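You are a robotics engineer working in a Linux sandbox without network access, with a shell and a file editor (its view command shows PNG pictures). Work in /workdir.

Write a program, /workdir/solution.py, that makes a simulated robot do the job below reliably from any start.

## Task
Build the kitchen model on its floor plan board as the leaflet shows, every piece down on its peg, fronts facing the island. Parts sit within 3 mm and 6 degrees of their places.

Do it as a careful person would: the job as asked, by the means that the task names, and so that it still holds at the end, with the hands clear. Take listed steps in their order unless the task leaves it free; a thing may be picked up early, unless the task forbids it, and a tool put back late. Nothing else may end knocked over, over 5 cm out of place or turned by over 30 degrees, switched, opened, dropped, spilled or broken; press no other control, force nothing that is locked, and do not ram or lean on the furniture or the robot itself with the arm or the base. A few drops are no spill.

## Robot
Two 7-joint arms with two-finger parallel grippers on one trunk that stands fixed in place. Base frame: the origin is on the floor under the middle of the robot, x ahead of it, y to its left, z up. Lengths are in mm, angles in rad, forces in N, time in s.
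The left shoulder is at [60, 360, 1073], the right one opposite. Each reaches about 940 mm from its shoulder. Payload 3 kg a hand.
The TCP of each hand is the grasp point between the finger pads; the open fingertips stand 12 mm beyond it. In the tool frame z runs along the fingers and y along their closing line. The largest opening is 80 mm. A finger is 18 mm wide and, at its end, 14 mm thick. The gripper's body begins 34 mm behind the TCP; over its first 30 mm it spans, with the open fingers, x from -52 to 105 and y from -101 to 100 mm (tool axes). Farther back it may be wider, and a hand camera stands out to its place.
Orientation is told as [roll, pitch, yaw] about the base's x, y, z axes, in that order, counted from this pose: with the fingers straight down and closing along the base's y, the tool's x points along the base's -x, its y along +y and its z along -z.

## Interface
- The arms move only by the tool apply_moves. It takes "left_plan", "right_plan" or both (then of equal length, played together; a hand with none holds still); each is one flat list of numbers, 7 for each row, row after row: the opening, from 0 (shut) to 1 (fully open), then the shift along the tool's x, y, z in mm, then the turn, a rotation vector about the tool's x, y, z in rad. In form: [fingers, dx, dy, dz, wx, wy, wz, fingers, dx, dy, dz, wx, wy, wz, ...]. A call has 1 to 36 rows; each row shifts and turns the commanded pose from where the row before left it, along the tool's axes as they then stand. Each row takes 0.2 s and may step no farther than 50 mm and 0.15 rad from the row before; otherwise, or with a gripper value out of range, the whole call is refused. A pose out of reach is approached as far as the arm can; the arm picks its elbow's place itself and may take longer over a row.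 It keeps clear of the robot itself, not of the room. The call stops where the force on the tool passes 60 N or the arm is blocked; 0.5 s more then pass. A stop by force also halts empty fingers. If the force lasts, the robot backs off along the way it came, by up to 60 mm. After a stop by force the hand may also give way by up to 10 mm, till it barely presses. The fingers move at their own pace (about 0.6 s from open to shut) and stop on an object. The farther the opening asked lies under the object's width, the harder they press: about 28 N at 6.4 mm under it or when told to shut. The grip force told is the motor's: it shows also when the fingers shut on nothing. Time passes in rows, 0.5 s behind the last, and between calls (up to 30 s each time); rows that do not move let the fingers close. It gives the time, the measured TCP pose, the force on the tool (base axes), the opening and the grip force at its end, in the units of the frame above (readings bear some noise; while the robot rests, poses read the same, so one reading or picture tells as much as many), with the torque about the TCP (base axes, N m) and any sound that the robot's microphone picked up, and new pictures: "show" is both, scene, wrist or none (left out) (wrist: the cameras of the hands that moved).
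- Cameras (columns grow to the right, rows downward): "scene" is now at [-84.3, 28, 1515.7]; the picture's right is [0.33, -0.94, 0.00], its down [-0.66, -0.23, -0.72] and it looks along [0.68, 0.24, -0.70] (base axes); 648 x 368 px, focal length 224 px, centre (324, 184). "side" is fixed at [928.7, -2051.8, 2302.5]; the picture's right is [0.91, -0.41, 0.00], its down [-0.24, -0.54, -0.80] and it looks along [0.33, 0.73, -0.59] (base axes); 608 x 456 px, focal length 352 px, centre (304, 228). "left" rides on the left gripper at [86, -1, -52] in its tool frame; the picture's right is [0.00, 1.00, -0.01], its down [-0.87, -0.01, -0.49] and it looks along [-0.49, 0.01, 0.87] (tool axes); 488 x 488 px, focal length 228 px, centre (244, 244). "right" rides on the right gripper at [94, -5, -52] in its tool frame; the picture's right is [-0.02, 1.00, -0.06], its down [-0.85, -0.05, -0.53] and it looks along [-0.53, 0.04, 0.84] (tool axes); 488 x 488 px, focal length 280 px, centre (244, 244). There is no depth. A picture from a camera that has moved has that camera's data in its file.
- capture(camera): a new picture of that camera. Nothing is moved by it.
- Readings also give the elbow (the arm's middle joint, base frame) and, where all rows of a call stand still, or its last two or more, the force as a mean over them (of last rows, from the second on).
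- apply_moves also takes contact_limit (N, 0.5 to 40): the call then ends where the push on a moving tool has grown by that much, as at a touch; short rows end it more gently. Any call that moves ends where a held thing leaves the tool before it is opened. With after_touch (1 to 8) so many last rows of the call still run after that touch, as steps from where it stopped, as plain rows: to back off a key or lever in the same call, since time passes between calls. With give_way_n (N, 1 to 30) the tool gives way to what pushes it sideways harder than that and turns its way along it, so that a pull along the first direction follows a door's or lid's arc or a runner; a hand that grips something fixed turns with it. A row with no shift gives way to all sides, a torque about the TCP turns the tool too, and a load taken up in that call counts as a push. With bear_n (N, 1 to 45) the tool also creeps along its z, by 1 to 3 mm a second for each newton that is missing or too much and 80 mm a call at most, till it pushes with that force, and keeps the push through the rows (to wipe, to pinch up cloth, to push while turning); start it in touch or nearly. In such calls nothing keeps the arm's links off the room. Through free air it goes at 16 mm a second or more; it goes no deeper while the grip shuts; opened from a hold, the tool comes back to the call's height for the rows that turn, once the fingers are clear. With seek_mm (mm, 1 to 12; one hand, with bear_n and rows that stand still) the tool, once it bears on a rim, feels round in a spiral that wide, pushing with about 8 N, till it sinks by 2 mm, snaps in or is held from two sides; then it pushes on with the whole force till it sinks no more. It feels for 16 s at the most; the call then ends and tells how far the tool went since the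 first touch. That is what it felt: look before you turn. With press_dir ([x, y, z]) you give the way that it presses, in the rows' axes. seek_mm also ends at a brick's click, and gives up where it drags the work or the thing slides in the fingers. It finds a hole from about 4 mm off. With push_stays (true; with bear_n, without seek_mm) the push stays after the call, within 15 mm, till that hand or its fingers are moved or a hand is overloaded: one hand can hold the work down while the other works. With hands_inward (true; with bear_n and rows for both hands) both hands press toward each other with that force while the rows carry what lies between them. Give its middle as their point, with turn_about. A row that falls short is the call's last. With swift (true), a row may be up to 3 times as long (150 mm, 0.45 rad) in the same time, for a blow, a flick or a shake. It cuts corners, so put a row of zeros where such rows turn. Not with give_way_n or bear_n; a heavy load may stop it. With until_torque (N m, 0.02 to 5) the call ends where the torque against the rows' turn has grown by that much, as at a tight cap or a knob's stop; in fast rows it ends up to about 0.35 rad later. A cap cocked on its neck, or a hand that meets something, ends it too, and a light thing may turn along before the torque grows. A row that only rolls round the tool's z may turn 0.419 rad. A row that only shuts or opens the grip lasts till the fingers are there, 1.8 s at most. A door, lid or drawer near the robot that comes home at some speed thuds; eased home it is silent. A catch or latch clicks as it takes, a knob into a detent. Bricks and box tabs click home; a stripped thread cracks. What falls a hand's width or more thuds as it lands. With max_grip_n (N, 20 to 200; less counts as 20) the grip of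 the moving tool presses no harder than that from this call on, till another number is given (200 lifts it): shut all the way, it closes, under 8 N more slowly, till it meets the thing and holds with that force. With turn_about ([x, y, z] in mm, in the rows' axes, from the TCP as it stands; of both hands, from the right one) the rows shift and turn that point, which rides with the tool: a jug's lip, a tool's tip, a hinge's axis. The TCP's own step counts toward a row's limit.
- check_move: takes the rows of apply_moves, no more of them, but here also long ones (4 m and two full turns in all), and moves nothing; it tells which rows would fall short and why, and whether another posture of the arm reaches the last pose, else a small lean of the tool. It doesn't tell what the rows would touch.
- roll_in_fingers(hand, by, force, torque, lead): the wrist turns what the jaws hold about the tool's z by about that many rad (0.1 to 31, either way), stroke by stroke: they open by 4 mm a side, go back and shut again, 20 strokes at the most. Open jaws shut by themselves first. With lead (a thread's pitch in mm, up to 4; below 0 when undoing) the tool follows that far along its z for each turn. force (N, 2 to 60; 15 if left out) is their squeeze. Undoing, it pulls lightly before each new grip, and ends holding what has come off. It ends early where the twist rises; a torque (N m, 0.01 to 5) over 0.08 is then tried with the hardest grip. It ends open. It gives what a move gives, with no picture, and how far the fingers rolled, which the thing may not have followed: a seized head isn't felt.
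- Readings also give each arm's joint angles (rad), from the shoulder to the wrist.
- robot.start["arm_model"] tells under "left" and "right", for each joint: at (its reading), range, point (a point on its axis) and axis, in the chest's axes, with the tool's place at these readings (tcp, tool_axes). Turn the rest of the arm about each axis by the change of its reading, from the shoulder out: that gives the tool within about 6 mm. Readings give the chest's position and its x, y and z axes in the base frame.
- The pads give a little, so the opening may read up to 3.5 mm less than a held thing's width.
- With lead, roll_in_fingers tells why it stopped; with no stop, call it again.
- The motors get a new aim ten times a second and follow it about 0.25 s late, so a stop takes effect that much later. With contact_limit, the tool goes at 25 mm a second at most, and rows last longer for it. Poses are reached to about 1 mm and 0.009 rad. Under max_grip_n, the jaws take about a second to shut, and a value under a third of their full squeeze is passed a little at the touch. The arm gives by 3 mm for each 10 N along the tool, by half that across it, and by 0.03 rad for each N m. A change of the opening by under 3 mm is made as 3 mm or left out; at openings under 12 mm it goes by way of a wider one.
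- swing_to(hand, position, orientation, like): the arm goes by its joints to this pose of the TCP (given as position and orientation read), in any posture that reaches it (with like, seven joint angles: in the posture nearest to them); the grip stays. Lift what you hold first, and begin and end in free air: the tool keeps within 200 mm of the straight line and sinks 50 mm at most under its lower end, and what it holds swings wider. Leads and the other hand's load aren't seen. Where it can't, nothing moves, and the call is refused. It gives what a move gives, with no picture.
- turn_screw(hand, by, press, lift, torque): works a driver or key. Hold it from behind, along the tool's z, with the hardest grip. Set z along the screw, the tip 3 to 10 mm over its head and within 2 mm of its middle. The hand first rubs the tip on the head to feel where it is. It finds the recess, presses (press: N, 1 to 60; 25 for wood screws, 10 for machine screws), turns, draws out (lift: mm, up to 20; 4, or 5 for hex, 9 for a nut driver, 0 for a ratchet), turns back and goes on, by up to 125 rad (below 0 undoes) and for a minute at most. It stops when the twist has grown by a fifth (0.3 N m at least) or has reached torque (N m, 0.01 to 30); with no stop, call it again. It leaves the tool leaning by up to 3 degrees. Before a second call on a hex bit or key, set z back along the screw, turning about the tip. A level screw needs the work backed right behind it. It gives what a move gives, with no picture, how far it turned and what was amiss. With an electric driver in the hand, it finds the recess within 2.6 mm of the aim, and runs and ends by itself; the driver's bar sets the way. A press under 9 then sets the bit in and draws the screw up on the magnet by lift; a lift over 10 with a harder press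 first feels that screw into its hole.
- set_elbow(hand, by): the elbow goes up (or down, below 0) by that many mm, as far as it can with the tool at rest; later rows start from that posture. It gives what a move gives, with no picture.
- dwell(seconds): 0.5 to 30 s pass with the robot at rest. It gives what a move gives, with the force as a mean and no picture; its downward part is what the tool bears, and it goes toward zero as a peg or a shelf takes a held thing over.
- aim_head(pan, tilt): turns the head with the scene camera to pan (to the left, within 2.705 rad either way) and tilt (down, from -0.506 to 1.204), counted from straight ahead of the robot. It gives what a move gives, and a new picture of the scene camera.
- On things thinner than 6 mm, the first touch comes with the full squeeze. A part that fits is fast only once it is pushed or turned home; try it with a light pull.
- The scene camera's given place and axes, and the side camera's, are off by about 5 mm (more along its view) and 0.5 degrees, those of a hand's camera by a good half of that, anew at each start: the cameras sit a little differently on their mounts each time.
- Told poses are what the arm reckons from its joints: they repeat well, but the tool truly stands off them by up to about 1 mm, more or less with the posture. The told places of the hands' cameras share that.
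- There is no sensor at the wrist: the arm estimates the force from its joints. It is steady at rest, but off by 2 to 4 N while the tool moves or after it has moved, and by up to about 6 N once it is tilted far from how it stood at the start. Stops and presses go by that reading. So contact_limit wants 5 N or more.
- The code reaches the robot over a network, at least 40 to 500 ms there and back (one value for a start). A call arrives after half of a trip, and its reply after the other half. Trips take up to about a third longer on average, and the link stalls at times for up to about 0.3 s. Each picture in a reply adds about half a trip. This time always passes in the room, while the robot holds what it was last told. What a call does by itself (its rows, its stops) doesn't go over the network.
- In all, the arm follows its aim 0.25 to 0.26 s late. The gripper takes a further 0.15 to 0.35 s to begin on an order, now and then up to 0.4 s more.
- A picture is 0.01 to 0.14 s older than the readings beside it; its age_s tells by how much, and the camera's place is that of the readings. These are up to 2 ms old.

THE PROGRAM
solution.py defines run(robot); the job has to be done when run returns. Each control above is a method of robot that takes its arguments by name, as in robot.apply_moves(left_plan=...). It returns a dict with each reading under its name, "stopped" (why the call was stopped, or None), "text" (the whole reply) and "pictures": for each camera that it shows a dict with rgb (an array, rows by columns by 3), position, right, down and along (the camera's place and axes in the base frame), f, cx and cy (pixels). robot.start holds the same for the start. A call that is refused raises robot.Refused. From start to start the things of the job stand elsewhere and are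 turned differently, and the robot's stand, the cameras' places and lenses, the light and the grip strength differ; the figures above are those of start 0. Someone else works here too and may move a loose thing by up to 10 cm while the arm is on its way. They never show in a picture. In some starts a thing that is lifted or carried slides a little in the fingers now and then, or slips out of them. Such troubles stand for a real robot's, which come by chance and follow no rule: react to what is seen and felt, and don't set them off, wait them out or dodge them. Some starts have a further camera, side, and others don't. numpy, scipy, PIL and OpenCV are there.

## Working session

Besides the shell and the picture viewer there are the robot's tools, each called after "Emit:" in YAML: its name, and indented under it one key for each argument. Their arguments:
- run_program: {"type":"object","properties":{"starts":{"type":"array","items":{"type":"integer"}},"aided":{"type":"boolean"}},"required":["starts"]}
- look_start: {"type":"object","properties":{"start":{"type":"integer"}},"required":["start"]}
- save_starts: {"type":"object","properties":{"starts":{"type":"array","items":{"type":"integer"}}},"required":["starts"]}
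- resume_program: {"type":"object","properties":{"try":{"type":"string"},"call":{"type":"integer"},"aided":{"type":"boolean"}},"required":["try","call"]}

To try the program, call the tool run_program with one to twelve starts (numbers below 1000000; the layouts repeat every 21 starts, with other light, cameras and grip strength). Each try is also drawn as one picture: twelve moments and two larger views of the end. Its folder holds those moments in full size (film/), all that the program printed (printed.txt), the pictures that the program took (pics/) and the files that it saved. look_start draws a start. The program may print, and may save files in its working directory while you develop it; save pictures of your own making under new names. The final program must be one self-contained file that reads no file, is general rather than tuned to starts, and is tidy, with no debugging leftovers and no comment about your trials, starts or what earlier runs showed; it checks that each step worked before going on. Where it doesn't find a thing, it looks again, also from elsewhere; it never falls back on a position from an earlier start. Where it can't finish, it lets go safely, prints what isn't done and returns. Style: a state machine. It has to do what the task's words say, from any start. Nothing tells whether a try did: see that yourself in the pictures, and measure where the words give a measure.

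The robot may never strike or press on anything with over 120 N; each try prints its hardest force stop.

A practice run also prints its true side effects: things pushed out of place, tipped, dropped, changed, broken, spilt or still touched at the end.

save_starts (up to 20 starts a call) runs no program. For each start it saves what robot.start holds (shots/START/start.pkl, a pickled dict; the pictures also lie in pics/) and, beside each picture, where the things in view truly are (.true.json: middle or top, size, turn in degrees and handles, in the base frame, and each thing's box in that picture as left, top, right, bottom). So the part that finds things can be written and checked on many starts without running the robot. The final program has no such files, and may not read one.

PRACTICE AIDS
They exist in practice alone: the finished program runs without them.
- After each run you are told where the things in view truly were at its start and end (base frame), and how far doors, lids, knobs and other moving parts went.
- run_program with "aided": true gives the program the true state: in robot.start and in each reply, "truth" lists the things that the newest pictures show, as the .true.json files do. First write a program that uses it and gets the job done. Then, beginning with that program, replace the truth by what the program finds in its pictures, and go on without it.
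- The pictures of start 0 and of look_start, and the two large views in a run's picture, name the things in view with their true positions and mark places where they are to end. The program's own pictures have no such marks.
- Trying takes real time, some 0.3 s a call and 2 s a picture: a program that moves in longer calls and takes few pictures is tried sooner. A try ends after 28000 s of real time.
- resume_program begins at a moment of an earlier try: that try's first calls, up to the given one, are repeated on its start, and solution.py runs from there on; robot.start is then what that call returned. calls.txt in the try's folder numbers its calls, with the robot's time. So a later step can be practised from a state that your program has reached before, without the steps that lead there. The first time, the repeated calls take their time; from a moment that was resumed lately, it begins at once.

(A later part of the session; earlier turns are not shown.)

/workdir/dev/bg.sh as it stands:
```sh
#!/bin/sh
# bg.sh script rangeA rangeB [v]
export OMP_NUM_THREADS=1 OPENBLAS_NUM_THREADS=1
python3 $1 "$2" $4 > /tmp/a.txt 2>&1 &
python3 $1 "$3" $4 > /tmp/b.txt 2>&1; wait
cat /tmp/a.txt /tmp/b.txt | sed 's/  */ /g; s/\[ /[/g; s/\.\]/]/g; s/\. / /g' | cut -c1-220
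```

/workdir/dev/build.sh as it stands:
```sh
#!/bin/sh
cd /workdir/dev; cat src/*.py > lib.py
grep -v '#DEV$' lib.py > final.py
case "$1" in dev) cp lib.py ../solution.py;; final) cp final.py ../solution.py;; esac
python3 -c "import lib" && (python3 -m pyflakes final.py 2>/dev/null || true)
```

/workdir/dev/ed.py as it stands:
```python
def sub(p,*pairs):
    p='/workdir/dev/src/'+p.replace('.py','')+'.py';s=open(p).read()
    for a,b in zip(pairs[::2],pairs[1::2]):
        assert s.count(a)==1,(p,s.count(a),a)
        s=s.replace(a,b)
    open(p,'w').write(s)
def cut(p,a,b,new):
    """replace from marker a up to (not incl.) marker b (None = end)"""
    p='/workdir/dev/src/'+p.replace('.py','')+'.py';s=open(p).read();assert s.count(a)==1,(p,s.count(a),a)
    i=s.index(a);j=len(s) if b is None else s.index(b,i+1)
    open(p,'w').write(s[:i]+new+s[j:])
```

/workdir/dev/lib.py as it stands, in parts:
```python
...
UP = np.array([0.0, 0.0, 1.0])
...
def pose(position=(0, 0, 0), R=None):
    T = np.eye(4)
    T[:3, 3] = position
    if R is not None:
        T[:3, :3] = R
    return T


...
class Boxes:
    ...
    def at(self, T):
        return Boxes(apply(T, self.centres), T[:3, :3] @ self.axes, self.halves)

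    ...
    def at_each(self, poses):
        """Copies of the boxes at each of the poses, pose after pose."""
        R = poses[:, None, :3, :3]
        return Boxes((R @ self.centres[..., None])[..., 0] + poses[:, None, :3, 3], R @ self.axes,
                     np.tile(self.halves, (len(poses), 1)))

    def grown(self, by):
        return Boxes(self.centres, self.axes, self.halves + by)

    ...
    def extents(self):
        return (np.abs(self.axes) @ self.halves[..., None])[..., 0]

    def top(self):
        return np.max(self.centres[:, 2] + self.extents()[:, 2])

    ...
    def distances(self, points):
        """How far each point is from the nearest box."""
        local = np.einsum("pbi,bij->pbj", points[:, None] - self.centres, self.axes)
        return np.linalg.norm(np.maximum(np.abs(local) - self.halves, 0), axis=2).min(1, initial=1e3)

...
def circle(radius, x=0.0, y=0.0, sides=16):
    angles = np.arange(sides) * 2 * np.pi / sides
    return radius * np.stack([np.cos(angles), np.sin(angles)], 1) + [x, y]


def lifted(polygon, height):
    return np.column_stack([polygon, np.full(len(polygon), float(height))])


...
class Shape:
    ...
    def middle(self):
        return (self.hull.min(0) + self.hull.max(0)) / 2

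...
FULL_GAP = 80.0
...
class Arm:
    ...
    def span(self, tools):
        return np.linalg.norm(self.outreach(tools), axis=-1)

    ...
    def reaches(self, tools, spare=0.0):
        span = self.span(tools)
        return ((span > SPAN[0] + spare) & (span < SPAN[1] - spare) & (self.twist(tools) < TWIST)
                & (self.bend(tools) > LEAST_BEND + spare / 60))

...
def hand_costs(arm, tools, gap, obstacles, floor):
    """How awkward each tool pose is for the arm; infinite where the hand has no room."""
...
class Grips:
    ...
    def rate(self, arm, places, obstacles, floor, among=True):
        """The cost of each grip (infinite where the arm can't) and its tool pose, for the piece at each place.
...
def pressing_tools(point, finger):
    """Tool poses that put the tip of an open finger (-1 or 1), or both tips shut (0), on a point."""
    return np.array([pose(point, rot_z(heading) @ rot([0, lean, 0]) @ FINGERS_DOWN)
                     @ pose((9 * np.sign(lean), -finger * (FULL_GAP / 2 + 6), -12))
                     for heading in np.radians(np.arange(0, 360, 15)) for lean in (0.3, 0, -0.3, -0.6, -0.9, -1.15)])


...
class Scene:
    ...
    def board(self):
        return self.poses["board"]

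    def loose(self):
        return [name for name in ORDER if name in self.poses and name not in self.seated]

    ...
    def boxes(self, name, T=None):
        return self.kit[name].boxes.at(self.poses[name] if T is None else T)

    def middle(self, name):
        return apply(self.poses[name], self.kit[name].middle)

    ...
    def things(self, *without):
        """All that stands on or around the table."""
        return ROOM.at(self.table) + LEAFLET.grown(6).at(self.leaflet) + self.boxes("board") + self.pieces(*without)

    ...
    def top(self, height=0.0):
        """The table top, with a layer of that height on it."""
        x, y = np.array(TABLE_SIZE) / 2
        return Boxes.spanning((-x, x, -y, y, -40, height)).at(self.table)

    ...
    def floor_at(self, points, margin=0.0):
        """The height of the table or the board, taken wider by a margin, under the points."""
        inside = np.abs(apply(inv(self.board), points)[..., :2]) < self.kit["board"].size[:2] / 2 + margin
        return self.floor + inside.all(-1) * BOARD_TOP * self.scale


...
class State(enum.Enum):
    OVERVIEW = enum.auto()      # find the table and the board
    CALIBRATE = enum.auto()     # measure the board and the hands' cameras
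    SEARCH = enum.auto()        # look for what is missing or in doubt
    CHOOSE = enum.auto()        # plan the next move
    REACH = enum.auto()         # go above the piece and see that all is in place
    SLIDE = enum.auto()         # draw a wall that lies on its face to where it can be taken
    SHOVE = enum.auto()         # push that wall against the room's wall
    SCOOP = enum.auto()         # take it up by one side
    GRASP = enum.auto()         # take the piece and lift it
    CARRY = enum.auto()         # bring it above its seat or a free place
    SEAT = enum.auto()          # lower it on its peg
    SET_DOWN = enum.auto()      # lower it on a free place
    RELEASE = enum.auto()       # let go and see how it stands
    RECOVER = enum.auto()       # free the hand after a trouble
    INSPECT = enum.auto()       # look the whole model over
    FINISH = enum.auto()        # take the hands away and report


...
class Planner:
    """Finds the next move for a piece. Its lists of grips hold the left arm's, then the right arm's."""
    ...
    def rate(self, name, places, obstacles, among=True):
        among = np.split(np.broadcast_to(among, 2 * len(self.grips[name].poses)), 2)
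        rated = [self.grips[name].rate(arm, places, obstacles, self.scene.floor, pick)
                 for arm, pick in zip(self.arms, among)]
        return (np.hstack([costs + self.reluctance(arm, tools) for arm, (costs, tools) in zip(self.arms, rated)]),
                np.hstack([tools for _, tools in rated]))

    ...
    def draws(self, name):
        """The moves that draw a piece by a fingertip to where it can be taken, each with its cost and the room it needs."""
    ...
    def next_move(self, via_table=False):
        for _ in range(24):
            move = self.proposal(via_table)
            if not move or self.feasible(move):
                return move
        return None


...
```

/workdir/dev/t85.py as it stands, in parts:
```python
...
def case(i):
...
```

```bash
cd /workdir/dev; cat src/40_arm.py
```

```text
# ---------------------------------------------------------------- arms

UPPER_ARM, FOREARM, WRIST_OFFSET, HAND_LENGTH = 327.0, 393.0, 88.0, 207.0
FOREARM_KINK = 0.21             # between the forearm's axis and the line from elbow to wrist
SPAN = (222.0, 714.0)           # shoulder to wrist, folded and stretched
LEAST_BEND = 0.1                # of the wrist; where it would straighten, the arm throws its elbow out
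TWIST = 2.72                    # usable turn of the last joint to either side of its middle
EASY_RANGE = np.array([(-2.2, 2.2), (-4, 4), (-2, 2), (-4, 4), (-4, 4), (LEAST_BEND, 4), (-4, 4)])
EASY_SWIVEL = 210.0             # how far the elbow may be swung aside
EASY_ROLLS = (1.2, 2.0)         # of the upper arm: where it can be helped, and at most
LEAST_PITCH = 0.04              # of the upper arm off the vertical, for the elbow to be swung
EASY_STEP = 0.55                # how far shoulder, upper arm and forearm may twist in one row
WHY = collections.Counter()  #DEV
FULL_GAP = 80.0
RISES = (0, 15, 30, 50, 70, 95, 120, 145, 220, 320)
LINK_RADII, LINK_MARGIN = np.array([66, 74, 74, 70, 64, 58, 58, 58]), 14.0


class Trouble(Exception):
    """A step didn't go as planned."""


class NoWay(Trouble):
    """The arm can't get to a pose."""


@dataclasses.dataclass
class Journey:
    """Where a hand is to go, and what it has to keep clear of."""

    goal: np.ndarray
    body: Boxes                 # the hand and its load, in the tool frame
    obstacles: Boxes
    beyond: tuple = ()          # poses that have to be open to the arm from the goal
    cushion: Boxes = Boxes()    # what the hand alone keeps clear of


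class Arm:
    """One arm: its readings, its commanded pose, its reach and the room that it takes."""

    def __init__(self, robot, hand):
        self.robot, self.hand = robot, hand
        self.side = 1.0 if hand == "left" else -1.0
        self.model = {key: np.array(value) for key, value in robot.start["arm_model"][hand].items()}
        self.limits = np.clip(self.model["range"] + [0.02, -0.02], EASY_RANGE[:, :1], EASY_RANGE[:, 1:])
        self.chest = pose(robot.start["chest position"])
        self.shoulder = apply(self.chest, self.model["point"][0])
        self.read(robot.start)
        self.aim, self.opening = self.tool, min(self.gap, FULL_GAP)
        self.home = pose((300, self.side * 340, 1400), FINGERS_DOWN)
        self.other_arm = Boxes.spanning((0, 365, -215 * self.side, -480 * self.side, 1380, 1730),
                                        (-200, 135, -250 * self.side, -470 * self.side, 700, 1600))
        self.mount = np.zeros(6)
        self.first_shot = self.shoot()
        self.lens = inv(self.tool) @ self.first_shot.told

    def read(self, reply):
        R = Rotation.from_euler("xyz", reply[self.hand + "_orientation"]).as_matrix() @ FINGERS_DOWN
        self.tool = pose(reply[self.hand + "_position"], R)
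        self.gap = reply[self.hand + "_finger_gap"]
        self.force = np.array(reply[self.hand + "_wrist_force"])  #DEV
        self.joints = np.array(reply[self.hand + "_joint angles"])
        self.reply = reply  #DEV
        self.stopped = reply["stopped"]
        for line in reply["text"].splitlines():
            if "leant" in line:
                print(line)
        self.text = reply["text"]  #DEV
        for line in self.text.splitlines():  #DEV
            if not line.startswith(("t:", "left_", "right_", "chest", "head pan", "stopped in", "stops so far")) and "joints allow" not in line: log("REMARK", line)  #DEV
        if self.stopped and "as much as was asked" not in self.stopped: log("HARDSTOP", self.stopped, self.tool[:3, 3], self.force)  #DEV
        if "leant" in self.text: log("LEANT", [l for l in self.text.split("\n") if "leant" in l], self.joints, self.tool[:3, 3])  #DEV

    def shoot(self):
        picture = self.robot.capture(camera=self.hand)["pictures"][self.hand]
        return Shot(picture, self.mount, self.tool, hand_screen(self.gap).at(self.tool))

    def preview(self, tool):
        """A shot with a stale picture, to tell what the camera would see from that tool pose."""
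        shot = copy.copy(self.first_shot)
        shot.told, shot.blockers = tool @ self.lens, hand_screen(FULL_GAP).at(tool)
        return shot

    def follow(self, waypoints, pace=45.0, turn=0.14, opening=None, rest=1, **options):
        """Moves through the waypoints at that pace per row; tells whether the move ran without a stop."""
        if opening is not None:
            self.opening = float(np.clip(opening, 0, FULL_GAP))
        steps, at = [], self.aim
        for target in waypoints:
            distance, angle = apart(at, target)
            count = int(np.ceil(max(distance / pace, angle / turn) - 1e-4))
            steps += [between(at, target, (i + 1) / count) for i in range(count)]
            at = target
        steps += [at] * max(rest, not steps)
        for first in range(0, len(steps), 36):
            rows, passed = [], [self.aim] + steps[first:first + 36]
            for step in steps[first:first + 36]:
                change = inv(self.aim) @ step
                rows += [self.opening / FULL_GAP, *change[:3, 3], *rotvec(change[:3, :3])]
                self.aim = step
            was = self.joints, self.reply["t"]  #DEV
            self.read(self.robot.apply_moves(**{self.hand + "_plan": [float(v) for v in rows]}, **options))
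            if SPY[0]: pickle.dump(dict(n=SPY[0].n, hand=self.hand, q0=was[0], q1=self.joints, dt=self.reply["t"] - was[1], way=passed, stopped=self.stopped, leant="leant" in self.text, options=options), SPY[0].moves); SPY[0].moves.flush()  #DEV
            distance, angle = apart(self.aim, self.tool)
            if self.stopped or distance > 16 or angle > 0.1:
                self.aim = nearest_on(passed, self.tool) if "row's line" in str(self.stopped) else self.tool
                return False
        return True

    def move(self, waypoints, pace=45.0, **options):
        if not self.follow(waypoints, pace, **options):
            raise Trouble(f"the {self.hand} arm was stopped ({self.stopped or 'it fell short'})")

    def wipe(self, waypoints, force):
        """Builds up a downward press, then moves through the waypoints in the same call."""
        length = sum(apart(a, b)[0] for a, b in zip(waypoints, waypoints[1:]))
        waypoints = [between(self.aim, waypoints[0], share) for share in (0.6, 0.8)] + list(waypoints)
        self.follow(waypoints, max(length / (34 - len(waypoints)), 4), bear_n=force, press_dir=(-self.aim[2, :3]).tolist())
        self.aim = shifted(self.aim, (self.tool - self.aim)[2, 3] * UP)

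    def correction(self, target):
        """The aim that would bring the tool from where it reads to the target."""
        return target @ inv(self.tool) @ self.aim

    def home_in(self, target, point, tolerance):
        """Corrects the aim until a point that rides with the tool stands above its place at the target."""
        for share in (1.0, 0.7, 0.5):
            if np.linalg.norm((apply(target, point) - apply(self.tool, point))[:2]) < tolerance:
                break
            self.move([between(self.aim, self.correction(target), share)], 6.0, rest=0)

    def wrist(self, tools):
        """Where the hand hangs from the wrist, and the way from there to the wrist's middle."""
        along = tools[..., :3, 2]
        root = tools[..., :3, 3] - HAND_LENGTH * along
        back = self.shoulder - root
        return root, unit(back - along * np.sum(back * along, -1, keepdims=True))

    def outreach(self, tools):
        """The way from the shoulder to the wrist's middle."""
        root, way = self.wrist(tools)
        return root + WRIST_OFFSET * way - self.shoulder

    def span(self, tools):
        return np.linalg.norm(self.outreach(tools), axis=-1)

    def bend(self, tools):
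        """The sine of the angle by which the hand is bent down from the forearm's line, with the elbow upright."""
        out, span, along = unit(self.outreach(tools)), self.span(tools), tools[..., :3, 2]
        corner = np.arccos(np.clip((FOREARM ** 2 + span ** 2 - UPPER_ARM ** 2) / (2 * FOREARM * span), -1, 1))
        dip = corner + FOREARM_KINK - np.arcsin(out[..., 2])
        return -np.sum(along * unit(out * [1, 1, 0]), -1) * np.sin(dip) - along[..., 2] * np.cos(dip)

    def lean_and_heading(self, tools):
        """Splits orientations into a lean off the plumb line and a heading within the last joint's range."""
        along, across = tools[..., :3, 2], tools[..., :3, 0]
        level = -across[..., :2] - along[..., :2] * (across[..., 2:] / np.maximum(1 - along[..., 2:], 1e-6))
        middle = self.easy_heading(tools)
        heading = middle + wrap(np.arctan2(level[..., 1], level[..., 0]) - middle)
        return unit(np.cross(-UP, along)) * np.arccos(np.clip(-along[..., 2:], -1, 1)), heading

    def easy_heading(self, tools):
        out = tools[..., :3, 3] - HAND_LENGTH * tools[..., :3, 2] - self.shoulder
        return np.arctan2(out[..., 1], out[..., 0]) - self.side * np.pi / 4

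    def twist(self, tools):
        return np.abs(self.lean_and_heading(tools)[1] - self.easy_heading(tools))

    def reaches(self, tools, spare=0.0):
        span = self.span(tools)
        return ((span > SPAN[0] + spare) & (span < SPAN[1] - spare) & (self.twist(tools) < TWIST)
                & (self.bend(tools) > LEAST_BEND + spare / 60))

    def within_reach(self, tool):
        """The pose, shifted level towards or away from the shoulder as far as the arm needs."""
        for _ in range(4):
            span = self.span(tool)
            excess = span - np.clip(span, SPAN[0] - 5, SPAN[1] - 1)
            if abs(excess) < 0.2:
                break
            tool = shifted(tool, -excess * unit((self.wrist(tool)[0] - self.shoulder) * [1, 1, 0]))
        return tool

    def chain(self, joints):
        """The tool pose at these joint angles, the Jacobian (m, rad), and each joint's axis and point."""
        R, shift, axes, points = np.eye(3), self.chest[:3, 3], np.zeros((7, 3)), np.zeros((7, 3))
        for i, turn in enumerate(joints - self.model["at"]):
            axes[i], points[i] = R @ self.model["axis"][i], R @ self.model["point"][i] + shift
            step = rot(axes[i] * turn)
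            R, shift = step @ R, step @ (shift - points[i]) + points[i]
        tool = pose(R @ self.model["tcp"] + shift, R @ self.model["tool_axes"].T)
        return tool, np.vstack([np.cross(axes, tool[:3, 3] - points).T / 1000, axes.T]), axes, points

    def solve(self, joints, target, nudge=0.0):
        """The nearest joint angles that put the tool at a pose close by, or None if a joint would leave its easy range."""
        low, high = np.minimum(self.limits[:, 0], joints - 0.01), np.maximum(self.limits[:, 1], joints + 0.01)
        joints = joints + nudge
        for _ in range(8):
            tool, slopes, _, _ = self.chain(joints)
            turn = cv2.Rodrigues(target[:3, :3] @ tool[:3, :3].T)[0].ravel()
            error = np.concatenate([(target[:3, 3] - tool[:3, 3]) / 1000, turn])
            if np.abs(error).max() < 4e-4:
                WHY.update(np.flatnonzero((joints < low) | (joints > high)) + 1)  #DEV
                return joints if np.all((low < joints) & (joints < high)) else None
            joints = joints + slopes.T @ np.linalg.solve(slopes @ slopes.T + 1e-5 * np.eye(6), error)
        return None

    def link_room(self, joints, obstacles):
        """How far the arm's links, taken as balls, stay from the obstacles."""
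        _, _, axes, points = self.chain(joints)
        elbow, wrist = points[3], points[4]
        forearm = axes[4] * np.sign(axes[4] @ (elbow - wrist))
        balls = np.array([points[2], elbow + 45 * axes[3], elbow - 45 * axes[3], wrist + 320 * forearm,
                          wrist + 220 * forearm, wrist + 110 * forearm - self.side * 60 * axes[5],
                          wrist - self.side * 72 * axes[5], wrist])
        return (obstacles.distances(balls) - LINK_RADII).min()

    def swivel(self, joints):
        """How far the elbow stands beside the upright plane through shoulder and wrist."""
        points = self.chain(joints)[3]
        return (points[3] - points[0]) @ unit(np.cross(UP, points[4] - points[0]))

    def postures(self, joints, obstacles):
        """This posture, then those that the elbow can swing to while the tool rests, the most upright first."""
        if abs(self.swivel(joints)) < 110:
            yield joints
        tool, found = self.chain(joints)[0], [joints]
        need, widest = min(LINK_MARGIN, self.link_room(joints, obstacles) - 3), max(EASY_SWIVEL, abs(self.swivel(joints)) + 20)
        for sense in (-1, 1):
            q, way = joints, sense * np.linalg.svd(self.chain(joints)[1])[2][-1]
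            for _ in range(10):
                idle = np.linalg.svd(self.chain(q)[1])[2][-1]
                way = idle * np.sign(idle @ way)
                q = self.solve(q, tool, 0.25 * way)
                if (q is None or self.link_room(q, obstacles) < need or abs(self.swivel(q)) > widest
                        or abs(q[2]) > max(1.5, abs(joints[2]))):
                    break
                found += [q] * bool(abs(q[1]) > LEAST_PITCH)
        yield from sorted(found, key=lambda q: abs(self.swivel(q)) + 40 * abs(q[2]) + 30 * abs(q[4])
                          - 1.5 * min(self.link_room(q, obstacles), 70))

    def track(self, joints, way, obstacles, roll=np.pi):
        """The postures in which the arm would follow the way, as far as it reaches and stays clear."""
        need, passed = min(LINK_MARGIN, self.link_room(joints, obstacles) - 1), []
        for tool in way:
            before, joints = joints, self.solve(joints, tool)
            if (joints is None or abs(joints[2]) > roll or max(abs(joints - before)[:5:2]) > EASY_STEP
                    or self.link_room(joints, obstacles) < need):
                break
            passed.append(joints)
        return passed

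    def sure_steps(self, postures, obstacles):
        """How many of the postures ahead stay clear even if the elbow wanders farther than is reckoned."""
        elbow = self.chain(self.joints)[3][3]
        for i, joints in enumerate(postures):
            drift = min(50, 0.4 * np.linalg.norm(self.chain(joints)[3][3] - elbow))
            if 5 < i < len(postures) - 2 and self.link_room(joints, obstacles) < drift:
                return i
        return len(postures)

    def legs(self, joints, way, obstacles, beyond=()):
        """Splits a way into legs (posture to start in, poses, last posture) that keep the links clear, or None.

        The poses beyond its end have to be open to the arm without a further change of posture.
        """
        return next(filter(None, (self.legs_within(roll, joints, way, obstacles, beyond) for roll in EASY_ROLLS)), None)

    def legs_within(self, roll, joints, way, obstacles, beyond):
        legs = []
        while len(legs) < 5:
            best = (joints, [])
            for posture in self.postures(joints, obstacles):
                passed = self.track(posture, [*way, *beyond], obstacles, max(roll, abs(joints[2]) + 0.1))
                if len(passed) == len(way) + len(beyond):
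                    return legs + [(posture, way, passed[-1])]
                passed = passed[:-1][:len(way)]
                while passed and abs(passed[-1][1]) < 2 * LEAST_PITCH:
                    passed.pop()
                best = max(best, (posture, passed), key=lambda option: len(option[1]))
            count = len(best[1])
            if not count:
                break
            joints = best[1][-1]
            legs.append((best[0], way[:count], joints))
            way = way[count:]
        return None

    def take_posture(self, joints):
        """Swings the elbow in small steps, so that the tool stays where it is."""
        start = self.joints
        count = int(np.ceil(np.abs(joints - start).max() / 0.4 - 0.15))
        orientation = Rotation.from_matrix(self.aim[:3, :3] @ FINGERS_DOWN).as_euler("xyz")
        for i in range(count):
            like = start + (joints - start) * (i + 1) / count
            try:
                self.read(self.robot.swing_to(hand=self.hand, position=self.aim[:3, 3].tolist(),
                                              orientation=orientation.tolist(), like=like.tolist()))
            except self.robot.Refused:
                log("REFUSED swing", self.joints, like)  #DEV
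                return self.read(self.robot.set_elbow(hand=self.hand, by=30))
            log("swing", self.hand, like, self.joints, apart(self.aim, self.tool), self.text.split("\n")[0])  #DEV

    def rehearse(self, joints, start, journey):
        """The posture in which a journey would end, or None if there is no clear way."""
        obstacles, beyond = journey.obstacles + self.other_arm, journey.beyond
        way = self.route(start, journey.goal, journey.body, obstacles + journey.cushion)
        legs = way and self.legs(joints, way, obstacles, beyond)
        if not legs: log("  rehearsal fails", "legs" if way else "route", len(beyond))  #DEV
        return legs[-1][-1] if legs else None

    def travel(self, journey, pace=45.0):
        """Makes a journey, if need be by way of a place high up, where the shoulder turns back."""
        with contextlib.suppress(NoWay):
            return self.go(journey, pace)
        points = [(x, self.side * y, z) for z, x, y in itertools.product((1040, 1180), (450, 580, 700), (190, 340, 60))]
        for point, share in itertools.product(points + [self.home[:3, 3]], (1, 0)):
            via = dataclasses.replace(journey, goal=pose(point, between(self.aim, journey.goal, share)[:3, :3]), beyond=())
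            if self.clearances(via.goal[None], via.body, via.obstacles) > 20:
                joints = self.rehearse(self.joints, self.aim, via)
                if joints is not None and self.rehearse(joints, via.goal, journey) is not None:
                    log("VIA", point, share, self.joints)  #DEV
                    with contextlib.suppress(NoWay):
                        self.go(via, pace)
                        return self.go(journey, pace)
        raise NoWay(f"the {self.hand} arm has no clear way")

    def go(self, journey, pace=45.0, **options):
        """Makes a journey by the simplest clear way. The other arm has to be at home."""
        obstacles, beyond = journey.obstacles + self.other_arm, journey.beyond
        ends = self.aim, journey.goal, journey.body, obstacles + journey.cushion
        margins = (14.0, 5.0, 2.5) if "contact_limit" in options else (14.0, 5.0)
        way = next(filter(None, (self.route(*ends, margin) for margin in margins)), None)
        for _ in range(16 if way else 0):
            legs = self.legs(self.joints, way, obstacles, beyond)
            if not legs:
                break
            before = self.joints
            self.take_posture(legs[0][0])
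            passed = self.track(self.joints, [*way, *beyond], obstacles)
            through = len(legs) == 1 and len(passed) == len(way) + len(beyond)
            leg = way[:self.sure_steps(passed[:min(len(legs[0][1]), len(passed) - (not through))], obstacles)]
            if not (self.confirms(leg) if leg else through or max(abs(self.joints - before)) > 0.05):
                break
            if leg:
                self.move(leg, pace, **options)
            way = way[len(leg):]
            if through and not way:
                return self.true_up()
        log("no way", way is None, self.aim[:3, 3], journey.goal[:3, 3], self.joints)  #DEV
        raise NoWay(f"the {self.hand} arm has no clear way")

    def true_up(self):
        """Rows add up on the robot's own aim, which strays at stops; in free air the tool shows by how much."""
        goal, (distance, angle) = self.aim, apart(self.aim, self.tool)
        if distance > 2.2 or angle > 0.015:
            log("true up", distance, angle)  #DEV
            self.aim = self.tool
            self.move([goal], 6.0, rest=0)

    def confirms(self, waypoints):
        """Asks the robot whether it can follow the waypoints from where it stands."""
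        keep = np.unique(np.linspace(0, len(waypoints) - 1, min(36, len(waypoints))).round().astype(int))
        rows, at = [], self.aim
        for i in keep:
            change = inv(at) @ waypoints[i]
            rows += [self.opening / FULL_GAP, *change[:3, 3], *rotvec(change[:3, :3])]
            at = waypoints[i]
        try:
            return "fall short" not in self.robot.check_move(**{self.hand + "_plan": [float(v) for v in rows]})["text"]
        except self.robot.Refused:
            return False

    def body(self, gap):
        """The hand with its camera and bracket, in the tool frame."""
        camera = Boxes.spanning((-14, 14, -14, 14, -27, 1)).at(self.lens)
        bracket = Boxes.spanning((30, self.lens[0, 3], -12, 12, -100, self.lens[2, 3] - 16))
        return hand_boxes(gap) + camera + bracket

    def wrist_boxes(self, tools):
        root, way = self.wrist(tools)
        frames = tools.copy()
        frames[:, :3] = np.stack([way, np.cross(tools[:, :3, 2], way), tools[:, :3, 2], root], -1)
        return Boxes.spanning((30, 150, 56 * self.side, -120 * self.side, -70, 55)).at_each(frames)

    def sweep(self, start, goal, step=30.0):
        """Poses from start to goal that turn the hand the way round that its last joint allows."""
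        (lean0, heading0), (lean1, heading1) = self.lean_and_heading(start), self.lean_and_heading(goal)
        travel = goal[:3, 3] - start[:3, 3]
        turn = np.hypot(heading1 - heading0, np.linalg.norm(lean1 - lean0))
        count = max(1, int(np.ceil(max(np.linalg.norm(travel) / step, turn / 0.125))))
        return [pose(start[:3, 3] + k * travel,
                     rot(lean0 + k * (lean1 - lean0)) @ rot_z(heading0 + k * (heading1 - heading0)) @ FINGERS_DOWN)
                for k in np.arange(1, count + 1) / count]

    def clearances(self, tools, body, obstacles, far=24.0):
        """How far the hand, with what it holds, and the wrist stay from the obstacles at each pose."""
        hand = body.at_each(tools).gaps(obstacles, far).reshape(len(tools), len(body) * len(obstacles))
        return np.hstack([hand, self.wrist_boxes(tools).gaps(obstacles, far)]).min(1, initial=far)

    def detours(self, start, goal):
        """The corners of ways from start to goal: rising gently; up, level and down; then bent away from the sides."""
        low, high = sorted((start[2, 3], goal[2, 3]))
        for rise in RISES[:6]:
            if rise + 15 < goal[2, 3] - start[2, 3] < 170:
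                yield [start, self.within_reach(shifted(start, rise * UP)), goal]
        lower = [low + rise for rise in (145, 70, 15) if low + rise < high - 40]
        asides = [(-80, -40 * self.side, 0), (30, -100 * self.side, 0), (-160, -80 * self.side, 0)]
        for height, aside in itertools.chain(
                itertools.product(lower + [high + rise for rise in RISES], [None]),
                itertools.product(lower + [high + rise for rise in (30, 80, 140, 220)], asides)):
            if height < max(high, self.home[2, 3]) + 1:
                corners = [shifted(end, (height - end[2, 3]) * UP) for end in (start, goal)]
                corners[1:1] = [shifted(corner, aside) for corner in corners if aside]
                yield [start] + [self.within_reach(corner) for corner in corners] + [goal]

    def route(self, start, goal, body, obstacles, margin=14.0):
        """The simplest way from start to goal that keeps the body clear, or None."""
        ends = np.array([start, goal])
        rooms = self.clearances(ends, body, obstacles)
        for corners in self.detours(start, goal):
            way = [self.within_reach(tool) for a, b in zip(corners, corners[1:])
                   if max(apart(a, b)) > 0.01 for tool in self.sweep(a, b, 42.0)][:-1] + [goal]
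            tools = np.array(way + [between(a, b, 0.5) for a, b in zip([start] + way, way)])
            away = np.linalg.norm(tools[:, None, :3, 3] - ends[:, :3, 3], axis=2)
            aside = (np.linalg.norm(tools[:, None, :2, 3] - ends[:, :2, 3], axis=2)
                     + 70 * np.linalg.norm(tools[:, None, :3, :3] - ends[:, :3, :3], axis=(2, 3)))
            need = np.minimum(rooms - 1.5, 0.7 * rooms) + 0.2 * np.maximum(aside - 4, 0)
            need = np.minimum(margin, np.maximum(need, np.where(away > 150, 2, -np.inf)).min(1))
            if np.all(self.clearances(tools, body, obstacles, margin) >= need):
                return way
        return None

    def viewpoints(self, chance, points, ways, near, obstacles, count=12000):
        """Clear poses, drawn by chance, from which the camera faces one of the points from about its way."""
        pick = chance.integers(len(points), size=count)
        outward = unit(ways[pick] + chance.normal(0, 0.25, (count, 3)))
        eyes = points[pick] + outward * near * chance.uniform(0.7, 1.8, (count, 1))
        leans, headings = chance.normal(0, 0.35, (count, 3)) * [1, 1, 0], chance.uniform(-np.pi, np.pi, (count, 1)) * UP
        tools = np.tile(np.eye(4), (count, 1, 1))
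        tools[:, :3, :3] = (Rotation.from_rotvec(leans) * Rotation.from_rotvec(headings)).as_matrix() @ FINGERS_DOWN
        tools[:, :3, 3] = eyes - tools[:, :3, :3] @ self.lens[:3, 3]
        facing = np.sum(tools[:, :3, :3] @ self.lens[:3, 2] * outward, 1) < -0.87
        ahead = (tools[:, 0, 3] > 280) & (tools[:, 1, 3] * self.side > -300)
        tools = tools[facing & ahead & (np.linalg.norm(leans, axis=1) < 0.7) & self.reaches(tools, 10)][:600]
        return tools[self.clearances(tools, self.body(FULL_GAP), obstacles + self.other_arm) > 18][:250]
```

```bash
cd /workdir/dev; python3 - <<'E'
from ed import *
sub('50_grips','for lean in (0.3, 0, -0.3, -0.6, -0.9, -1.15)])','for lean in (-0.3, 0, 0.3, 0.6, 0.9, 1.15)])')
sub('65_plan','# draw a wall that lies on its face to where it can be taken','# draw a piece by the fingertips to where it can be taken')
E
sh build.sh; time sh bg.sh t85.py "[115,277,310]" "[574,561,295]" v
```

```text
115 L 14 pantry 10 [1000 198 746] tbl [148 95] brd [-57 231] up [0 -1 0] wall 370 leaf 60 near 31 rest ['FAIL'] 4
277 L 3 microwave 7 [912 248 751] tbl [131 211] brd [-209 182] up [-1 0 0] wall 240 leaf 60 near 34 oven ['FAIL'] 4
310 L 3 microwave 7 [1004 370 735] tbl [186 291] brd [-290 226] up [0 0 1] wall 197 leaf 60 near 60 bowl ['FAIL'] 5
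310 {'DFAIL': 2, 'MFAIL': 1} 13
574 L 5 microwave 7 [1000 374 732] tbl [183 180] brd [-138 224] up [0 0 1] wall 311 leaf 60 near 60 bowl ['FAIL'] 5
561 L 5 pantry 10 [875 162 760] tbl [53 -88] brd [118 96] up [0 1 0] wall 539 leaf 12 near 2 oven ['FAIL'] 4
295 L 4 narrow cabinet 1 [305 605 752] tbl [-197 475] brd [-531 -97] up [0 -1 0] wall 8 leaf 60 near 60 bowl ['FAIL'] 6
295 {'MFAIL': 1, 'DFAIL': 2} 15
real	0m15.243s
user	0m28.210s
sys	0m0.358s
```

```bash
cd /workdir/dev; cat src/62_lookout.py; cat src/60_scene.py; cat src/01_dev.py
```

```text
# ---------------------------------------------------------------- looking

class Lookout:
    """Takes pictures with the hands' cameras and keeps the scene up to date by them."""

    def __init__(self, scene, arms):
        self.scene, self.arms = scene, arms
        self.chance = np.random.default_rng(0)
        self.doubts = set()     # things that a picture didn't show where they should be
        self.confirmed = {}     # how often each thing was doubted and then found unmoved

    def park(self, arm):
        if apart(arm.aim, arm.home)[0] > 5:
            arm.travel(Journey(arm.home, arm.body(arm.opening), self.scene.things() + self.scene.top()))

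    def make_way_for(self, arm):
        self.park(self.arms[arm is self.arms[0]])

    def shoot(self, arm):
        shot = arm.shoot().balance(self.scene.table, self.scene.screens() + self.scene.boxes("board")[:1])
        record(self.scene, shot)  #DEV
        return shot

    def check(self, shot, *without):
        """What the shot should show, and doesn't, falls under doubt."""
        scene = self.scene
        for name in set(scene.poses) - set(without):
            shape, T, screens = scene.kit[name], scene.poses[name], scene.screens(name)
            if np.linalg.norm(shot.eye - T[:3, 3]) < 350 and share_in_view(shot, shape, T, screens) > 0.45:
                share, due = agreement([shot], shape, T, screens, slack_of(shot, scene.middle(name)), True)
                tones = ramp(skin_likeness([shot], shape, T, screens), 0.1, 0.5)
                weight = 0.85 if shape.key[1] in ("blue", "red") else 0.45
                presence = (share * due + 3) / (due + 4) * (1 - weight + weight * tones)
                if presence < 0.6: log("  presence", name, presence, due, share_in_view(shot, shape, T, screens))  #DEV
                if presence < (0.17 if name in scene.seated else 0.36) - 0.1 * self.confirmed.get(name, 0):
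                    log("doubt", name, presence)  #DEV
                    self.doubts.add(name)

    def fit_base(self, name, shot):
        """Fits the board and the thing that has the piece's peg anew, by a shot from above that peg."""
        scene = self.scene
        for base in filter(None, ("board", CARRIERS.get(name))):
            T = fit_pose([shot], scene.kit[base], scene.poses[base], scene.screens(base), [1, 1, 0, 0, 0, 0.01],
                         (6, 4, 2.5, 1.5), pose(scene.seat(name)[:3, 3]))
            log("base", base, six(inv(scene.seat(name)) @ T @ inv(scene.poses[base]) @ scene.seat(name)), agreement([shot], scene.kit[base], T, scene.screens(base)))  #DEV
            share, due = agreement([shot], scene.kit[base], T, scene.screens(base), 1.5)
            if share > 0.4 and due > (60 if base == "board" else 15):
                scene.update(base, T)

    def look(self, points, ways, count, near, arms=None):
        """Takes up to that many shots that show the points, each from about its way and that near."""
        room, screens, shots = self.scene.things() + self.scene.headroom(), self.scene.screens(), []
        views = [(arm, tool) for arm in arms or self.arms for tool in arm.viewpoints(self.chance, points, ways, near, room)]
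        worth = np.zeros((len(views) + 1, len(points)))
        for row, (arm, tool) in zip(worth, views):
            shot = arm.preview(tool)
            rays = shot.eye - points
            row[:] = (np.minimum(1, near / np.linalg.norm(rays, axis=1)) ** 3 * ramp(np.sum(unit(rays) * ways, 1), 0.6, 0.9)
                      * (1 - apart(arm.aim, tool)[0] / 5000 - apart(arm.aim, tool)[1] / 40))
            row[row > 0.05] *= shot.sees(points[row > 0.05], screens, 25)
        seen = np.full(len(points), 0.05)
        for _ in range(3):
            chosen = best_cover(worth, seen, count - len(shots))
            for arm in sorted(self.arms, key=lambda arm: arm.aim[2, 3]):
                todo = [i for i in chosen if views[i][0] is arm]
                while todo:
                    i = min(todo, key=lambda i: len(arm.sweep(arm.aim, views[i][1])))
                    todo.remove(i)
                    if self.visit(*views[i]):
                        shots.append(self.shoot(arm))
                        seen = np.maximum(seen, worth[i])
                    worth[i] = 0
        log("look", len(views), len(shots), seen.mean())  #DEV
        return shots

    def visit(self, arm, tool):
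        try:
            self.make_way_for(arm)
            arm.opening = FULL_GAP
            arm.go(Journey(tool, arm.body(FULL_GAP), self.scene.things() + self.scene.headroom()))
        except NoWay as trouble:
            log("visit", trouble, six(tool))  #DEV
            return False
        return True

    def look_at_board(self, arm):
        """Shots of the board from all round, to calibrate that hand's camera by."""
        corners = apply(self.scene.board, lifted(rectangle(170, 130), BOARD_TOP + 8))
        ways = unit(lifted(circle(0.9, sides=6), 1))
        return self.look(np.repeat(corners, len(ways), 0), np.tile(ways, (4, 1)), 6, 280, [arm])

    def look_over(self, places=None, radius=140.0):
        """Shots of the table, or only of its parts round some places, from all sides."""
        scene, half = self.scene, np.array(TABLE_SIZE) / 2
        cells = apply(scene.table, level_grid(15 - half, half, 57, 0)).reshape(-1, 3)
        cells = cells[np.any(apply(inv(scene.leaflet), cells)[:, :2] * [-1, 1] > -50, 1)]
        if places is not None:
            distances = np.linalg.norm(cells[:, None, :2] - np.array(places)[:, :2], axis=2).min(1)
            cells = cells[distances < radius + distances.min()]
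        points = np.repeat(np.concatenate([cells + 25 * UP, cells + 95 * UP]), 4, 0)
        ways = np.tile(unit(QUARTERS @ rot_z(np.pi / 4) + 1.2 * UP), (2 * len(cells), 1))
        return self.look(points, ways, 4 + len(cells) // 8, 300)

    def look_around(self, names, count):
        """Close shots of the pieces' sides."""
        scene, points, ways = self.scene, [], []
        for name in names:
            R, size = scene.poses[name][:3, :3], scene.kit[name].size
            for axis, side in itertools.product(np.argsort(np.abs(R[2]))[:2], (-1, 1)):
                points.append(scene.middle(name) + side * R[:, axis] * (size[axis] / 2 + 3))
                ways.append(unit(side * R[:, axis] + UP))
        return self.look(np.array(points), np.array(ways), count, 210)

    def certain(self, name, shots):
        """Whether the shots show a piece well enough to tell which one it is and where its front is."""
        scene = self.scene
        shape, T, screens = scene.kit[name], scene.poses[name], scene.screens(name)
        best = best_shots(shots, shape, T, screens)
        merit, views = merit_of(best, shape, T, screens), sum(share_in_view(shot, shape, T, screens) for shot in best)
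        likeness, in_view = front_likeness(shots, shape, T, screens)
        log("  certain?", name, six(T), merit, likeness, in_view)  #DEV
        if merit < (0.55 if name == "wall" else 0.35) or views < 1.5:
            return False
        if shape.marks is None or likeness * np.sqrt(in_view) > 0.38:
            return True
        others = [fit for _, fit in settle(shots, name, shape, T, screens) if apart(fit, T)[1] > 0.5]
        return in_view < 0.3 and shape.size[2] > 2 * shape.size[1] and all(
            front_missing(shots, shape, fit, screens) for fit in others)

    def review_board(self, shots):
        """Fits the board, with all that is seated, anew; looks for it afresh if the shots don't show it there."""
        scene, screens = self.scene, self.scene.screens(*self.scene.seated)
        model = scene.kit["board"].bearing((scene.kit[name], inv(scene.board) @ scene.poses[name]) for name in scene.seated)

        def fitted(guess):
            T = fit_pose(shots, model, guess, screens, [10, 10, 0, 0, 0, 0.05], (8, 6, 4, 2.5, 1.5))
            return *agreement(shots, model, T, screens, 2.0, True), T

        share, expected, T = fitted(scene.board)
        if expected > 200 and share < 0.55:
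            share, expected, T = max((fitted(guess_board(shot, scene.floor)[1]) for shot in shots), key=lambda fit: fit[0])
        log("  review board", share, expected, six(inv(scene.board) @ T))  #DEV
        self.confirm("board", apart(scene.board, T)[0] < 2)
        if expected > 200 and share >= 0.55:
            scene.update("board", T)

    def confirm(self, name, unmoved):
        self.confirmed[name] = unmoved * (self.confirmed.get(name, 0) + (name in self.doubts))

    def review(self, places, shots):
        """Fits the things near the places anew; pieces that the shots don't show there are forgotten."""
        scene = self.scene
        self.review_board(shots)
        near = [name for name in PIECES if name in scene.poses
                and any(np.linalg.norm((scene.middle(name) - place)[:2]) < 130 for place in places)]
        for name in near:
            shape, before, screens = scene.kit[name], scene.poses[name], scene.screens(name)
            merit, T = refit(best_shots(shots, shape, before, screens), name, shape, before, screens)
            log("  review", name, merit, six(inv(before) @ T), name in scene.seated and six(inv(scene.seat(name)) @ T))  #DEV
            seated = name in scene.seated
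            if (name in scene.unproven or not seated) and merit > 0.3 and front_missing(shots, shape, T, screens):
                log("front missing", name, front_likeness(shots, shape, T, screens))  #DEV
                scene.forget(name)
            elif merit > (0.3 if name in ("wall", "rest") else 0.4):
                if not (seated and scene.sits(name, T, 4.5)):
                    scene.unseat(name)
                    scene.poses[name] = T
            elif not seated or agreement(shots, shape, before, screens, lenient=True)[1] > 50:
                scene.forget(name)
            self.confirm(name, name in scene.poses and apart(before, T)[0] < 2)

    def find(self, shots, fallen):
        """Looks in the shots for the pieces that the scene lacks; gives the names of those that are found."""
        scene, found = self.scene, []
        search = Search(shots, scene, fallen)
        for family in FAMILIES:
            names = [name for name in family if name not in scene.poses]
            for name, (_, T) in search.find(names).items():
                scene.poses[name] = T
                found.append(name)
        for name in found:
            shape, screens = scene.kit[name], scene.screens(name)
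            T = settle(shots, name, shape, scene.poses[name], screens)[0][1]
            scene.poses[name] = refit(best_shots(shots, shape, T, screens), name, shape, T, screens)[1]
        return found


def best_cover(worth, seen, count):
    """Picks up to that many rows of worth, each time the one that adds most to what is seen."""
    chosen = []
    for _ in range(count):
        gains = np.maximum(worth - seen, 0).sum(1)
        if gains.max() > 0.1:
            chosen.append(gains.argmax())
            seen = np.maximum(seen, worth[chosen[-1]])
    return chosen


# ---------------------------------------------------------------- what is where

class Scene:
    """The table, the board and the pieces, as last seen."""

    def __init__(self, table, board, scale):
        self.table, self.poses, self.seated = table, {}, []
        self.unproven = set()       # pieces whose fronts haven't been seen
        self.rest_place = None      # where the wall's rest stood before the wall was drawn off it
        self.measure(board, scale)

    def measure(self, board, scale):
        """Takes the table's height and the kit's size from the board."""
        self.poses["board"], self.scale, self.kit, self.floor = board, scale, kit_at(scale), board[2, 3]
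        self.table = shifted(self.table, (self.floor - self.table[2, 3]) * UP)
        self.leaflet = self.table @ shifted(LEAFLET_PLACE, (-20, 55, 0))

    @property
    def board(self):
        return self.poses["board"]

    def loose(self):
        return [name for name in ORDER if name in self.poses and name not in self.seated]

    def next_piece(self):
        return next((name for name in ORDER if name not in self.seated), None)

    def unseat(self, name):
        """Takes a piece, and what it carries, off the list of the seated ones."""
        self.seated = [other for other in self.seated if other != name]
        for other in self.riders(name):
            self.unseat(other)

    def forget(self, name):
        self.unseat(name)
        self.poses.pop(name, None)

    def riders(self, name):
        return [other for other in self.seated if CARRIERS.get(other, "board") == name]

    def update(self, name, T):
        """Gives a thing a new pose; what is seated on it goes along."""
        for other in self.riders(name):
            self.update(other, T @ inv(self.poses[name]) @ self.poses[other])
        self.poses[name] = T

    def sits(self, name, T, play):
        """Whether a piece at that pose, give or take that level play, is down on its peg."""
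        offset, turns = inv(self.seat(name)) @ T, turns_alike(name)
        return (np.hypot(*offset[:2, 3]) < play and abs(offset[2, 3]) < 3 and offset[2, 2] > np.cos(0.1)
                and (turns > 2 or abs(wrap(yaw_of(offset) * turns)) < play / 28 * turns))

    def seat(self, name):
        """Where a piece belongs, going by the thing that carries it."""
        if name == "rest":
            return self.rest_place
        base = CARRIERS[name] if CARRIERS.get(name) in self.seated else "board"
        own = inv(SEATS.get(base, np.eye(4))) @ SEATS[name]
        return self.poses[base] @ pose(own[:3, 3] * self.scale, own[:3, :3])

    def boxes(self, name, T=None):
        return self.kit[name].boxes.at(self.poses[name] if T is None else T)

    def middle(self, name):
        return apply(self.poses[name], self.kit[name].middle)

    def pieces(self, *without):
        return Boxes.union(self.boxes(name) for name in self.poses if name not in ("board", *without))

    def screens(self, *without):
        """What can hide a piece from a camera."""
        return self.pieces(*without) + LEAFLET.at(self.leaflet)

    def things(self, *without):
        """All that stands on or around the table."""
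        return ROOM.at(self.table) + LEAFLET.grown(6).at(self.leaflet) + self.boxes("board") + self.pieces(*without)

    def to_backstop(self, boxes):
        """How far the boxes are from the room's wall."""
        return BACKSTOP - boxes.at(inv(self.table)).corners()[..., 1].max()

    def berth(self, point, ahead, slope=SLOPE):
        """The pose of the wall on its face at that point, with its sides along the room's wall."""
        along = self.table[:3, 0] * np.sign(self.table[:3, 0] @ ahead)
        return self.kit["wall"].resting(lying(along, slope), point * [1, 1, 0] + self.floor * UP)

    def top(self, height=0.0):
        """The table top, with a layer of that height on it."""
        x, y = np.array(TABLE_SIZE) / 2
        return Boxes.spanning((-x, x, -y, y, -40, height)).at(self.table)

    def headroom(self):
        """What an empty hand keeps clear of until it has looked: all that a piece could fill."""
        return self.top((TALL + 8) * self.scale)

    def rise_to_clear(self, boxes):
        """How far the boxes have to rise to be well above all pieces."""
        return self.headroom().top() + 15 - boxes.bottom()

    def floor_at(self, points, margin=0.0):
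        """The height of the table or the board, taken wider by a margin, under the points."""
        inside = np.abs(apply(inv(self.board), points)[..., :2]) < self.kit["board"].size[:2] / 2 + margin
        return self.floor + inside.all(-1) * BOARD_TOP * self.scale
import sys, time, pickle  #DEV
np.set_printoptions(precision=2, suppress=True, linewidth=200)  #DEV
CAP = 3200; LOG = [sys.stdout]; SPY = [None]  #DEV
def log(*a):  #DEV
    print(*[np.round(x, 3) if isinstance(x, (float, np.floating)) or (isinstance(x, tuple) and x and isinstance(x[0], float)) else x for x in a], file=LOG[0], flush=True)  #DEV
def six(T):  #DEV
    return np.concatenate([T[:3, 3], np.degrees(rotvec(T[:3, :3]))])  #DEV
TRUE_NAMES={"corner block":"corner","narrow cabinet block":"narrow cabinet","drawer block":"drawers","dishwasher block":"dishwasher","sink block":"sink","wide cabinet block":"wide cabinet","microwave block":"microwave","fridge block":"fridge","oven block":"oven","pantry block":"pantry","cupboard wall block":"wall","island block":"island","model island slab":"slab","hob block":"hob","model bowl piece":"bowl","model stool piece":"stool","peg rest":"rest","floor plan board":"board"}  #DEV
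INJECT = False; DROP = dict(now=False, done=set())  #DEV
def inject(job):  #DEV
    if 'rng' not in DROP: DROP['rng'] = np.random.default_rng(int(abs(job.scene.board.sum()) * 1000)); DROP['late'] = DROP['rng'].random() < .5  #DEV
    n = job.move.name  #DEV
    if INJECT and n not in DROP['done'] and n in ORDER: DROP['done'].add(n); DROP['now'] = DROP['rng'].random() < (.9 * (n in ORDER[11:]) if DROP['late'] else .4)  #DEV
class Spy:  #DEV
    def __init__(s, r): s.r = r; s.T = {}; s.now = []; s.n = 0; s.file = open('shots.pkl', 'wb'); s.moves = open('moves.pkl', 'wb'); s.note(r.start); pickle.dump({k: v for k, v in r.start.items() if k != 'pictures'}, s.file)  #DEV
    def note(s, rep):  #DEV
        if rep.get('pictures'): s.now = rep.get('truth', [])  #DEV
        for t in rep.get('truth', []) if rep.get('pictures') else []:  #DEV
            n = TRUE_NAMES.get(t['name'])  #DEV
            if n and n != 'stool':  #DEV
                o = s.T.get(n); s.T[n] = t  #DEV
                if o and (np.linalg.norm(np.subtract(o['centre'], t['centre'])) > 2.5 or abs(o['tilt'] - t['tilt']) > 3): log('  TRUE moved', n, o['centre'], '->', t['centre'], o['yaw'], '->', t['yaw'], 'tilt', t['tilt'])  #DEV
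    def __getattr__(s, k):  #DEV
        v = getattr(s.r, k)  #DEV
        if k in ('start', 'Refused'): return v  #DEV
        def f(**kw):  #DEV
            if k == 'apply_moves' and DROP['now']:  #DEV
                DROP['now'] = False; key = [q for q in kw if q.endswith('plan')][0]; g = DROP['rng']; rows = list(kw[key][:7 * g.integers(4, 11)]); w = [*g.uniform(-.09, .09, 2), 0]  #DEV
                rows += [0, 0, 0, -12, 0, 0, 0] * 3 + [0, 0, 0, -4, *w] * 5 + [1, 0, 0, 0, 0, 0, 0] * 5 + [0, 0, 0, 0, *(-x for x in w)] * 5  #DEV
                s.n += 1; rep = v(**{key: [float(x) for x in rows]}); rep['stopped'] = 'INJECTED: the held thing left the tool'; return rep  #DEV
            s.n += 1; rep = v(**kw); s.note(rep); s.cam = kw.get('camera'); return rep  #DEV
        return f  #DEV
def spy(robot):  #DEV
    LOG[0] = open('log.txt', 'w'); SPY[0] = Spy(robot); return SPY[0]  #DEV
def record(scene, shot):  #DEV
    s = SPY[0]  #DEV
    if s: log('  pic', s.n, s.cam); pickle.dump(dict(n=s.n, cam=s.cam, told=shot.told, f=shot.f, centre=shot.centre, mount=shot.mount.copy(), tool=shot.tool, blockers=shot.blockers.__dict__, truth=s.now, scene=scene and dict(table=scene.table, scale=scene.scale, leaflet=scene.leaflet, poses=dict(scene.poses), seated=list(scene.seated))), s.file); s.file.flush()  #DEV
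def compare(scene, names):  #DEV
    s = SPY[0]  #DEV
    for n in names if s else ():  #DEV
        ts = [t for t in s.now if TRUE_NAMES.get(t['name']) == 'stool'] if n in STOOLS else [s.T[n]] if n in s.T else []  #DEV
        if ts and n in scene.poses:  #DEV
            c = scene.middle(n); t = min(ts, key=lambda t: np.linalg.norm(c - t['centre'])); m = turns_alike(n)  #DEV
            log('  ERR' if t in s.now else '  err(old)', n, (c - t['centre']).round(1), 'yaw', round(np.degrees(wrap((yaw_of(scene.poses[n]) - np.radians(t['yaw'])) * m) / m) * (m < 3), 1), 'tilt', round(np.degrees(np.arccos(min(1, scene.poses[n][2, 2]))), 1), t['tilt'])  #DEV
def report():  #DEV
    import resource; log('cpu', time.process_time(), resource.getrusage(0).ru_maxrss // 1024)  #DEV
```

```bash
cd /workdir/dev; cat > t90.py <<'E'
from t85 import *
for i in eval(sys.argv[1]):
    s,S,arms,name,q=case(i);P=Planner(S,arms);print('=====',i,name)
    scene=S;T=S.poses[name];boxes=S.boxes(name);fixed=scene.things(*scene.loose());highest=np.argmax(boxes.centres[:, 2] + boxes.extents()[:, 2])
    ways=[]
    for shift in lifted(np.vstack([circle(length, sides=16) for length in (35, 75, 130)]), 0) @ scene.board[:3, :3].T:
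        way = np.array([pose(share * shift) for share in np.linspace(0, 1, 6)])
        ends = np.array([scene.middle(name), scene.middle(name) + shift])
        a=boxes.grown(-2).at_each(way).gap(fixed, 1) >= min(boxes.grown(-2).gap(fixed), 0.5);b=not np.ptp(scene.floor_at(ends));c=scene.top(200).grown(-25).distances(ends[1:] + 25 * UP) == 0
        if a and b and c: ways.append((shift[:2].round(),P.rate(name, [way[-1] @ T], fixed)[0].min().round(1)))
    print(len(ways),[w for w in ways if np.isfinite(w[1])][:8])
    for arm, finger in itertools.product(arms, (0, -1, 1)):
        gap, tools = FULL_GAP * abs(finger), pressing_tools((*boxes.centres[highest, :2], boxes.top()), finger)
        print(arm.hand,finger,'reach',arm.reaches(tools).sum(),'minspan',arm.span(tools).min().round(),'free',np.isfinite(hand_costs(arm, tools, gap, fixed + boxes.at(pose(-2 * UP)), scene.floor)).sum())
    o=P.draws(name);print(len(o),[(round(c,1),m.note) for c,m,r in sorted(o,key=lambda o:o[0])[:3]])
    m=P.next_move();print(m and m.action)
E
python3 t90.py "[277,561,295]" 2>&1 | cut -c1-260 | head -120
```

```text
===== 277 microwave
37 [(array([-27., 127.]), np.float64(5.6))]
left 0 reach 1 minspan 703.0 free 0
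left -1 reach 1 minspan 684.0 free 0
left 1 reach 4 minspan 682.0 free 0
right 0 reach 0 minspan 907.0 free 0
right -1 reach 0 minspan 887.0 free 0
right 1 reach 0 minspan 888.0 free 0
0 []
None
===== 561 pantry
1 []
left 0 reach 7 minspan 667.0 free 0
left -1 reach 14 minspan 647.0 free 0
left 1 reach 19 minspan 646.0 free 1
right 0 reach 0 minspan 749.0 free 0
right -1 reach 0 minspan 727.0 free 0
right 1 reach 0 minspan 727.0 free 0
0 []
None
===== 295 narrow cabinet
17 [(array([  15., -129.]), np.float64(0.6)), (array([  64., -113.]), np.float64(0.6)), (array([ -35., -125.]), np.float64(1.2))]
left 0 reach 62 minspan 213.0 free 0
left -1 reach 69 minspan 195.0 free 0
left 1 reach 68 minspan 196.0 free 0
right 0 reach 0 minspan 790.0 free 0
right -1 reach 0 minspan 768.0 free 0
right 1 reach 0 minspan 768.0 free 0
0 []
None
```

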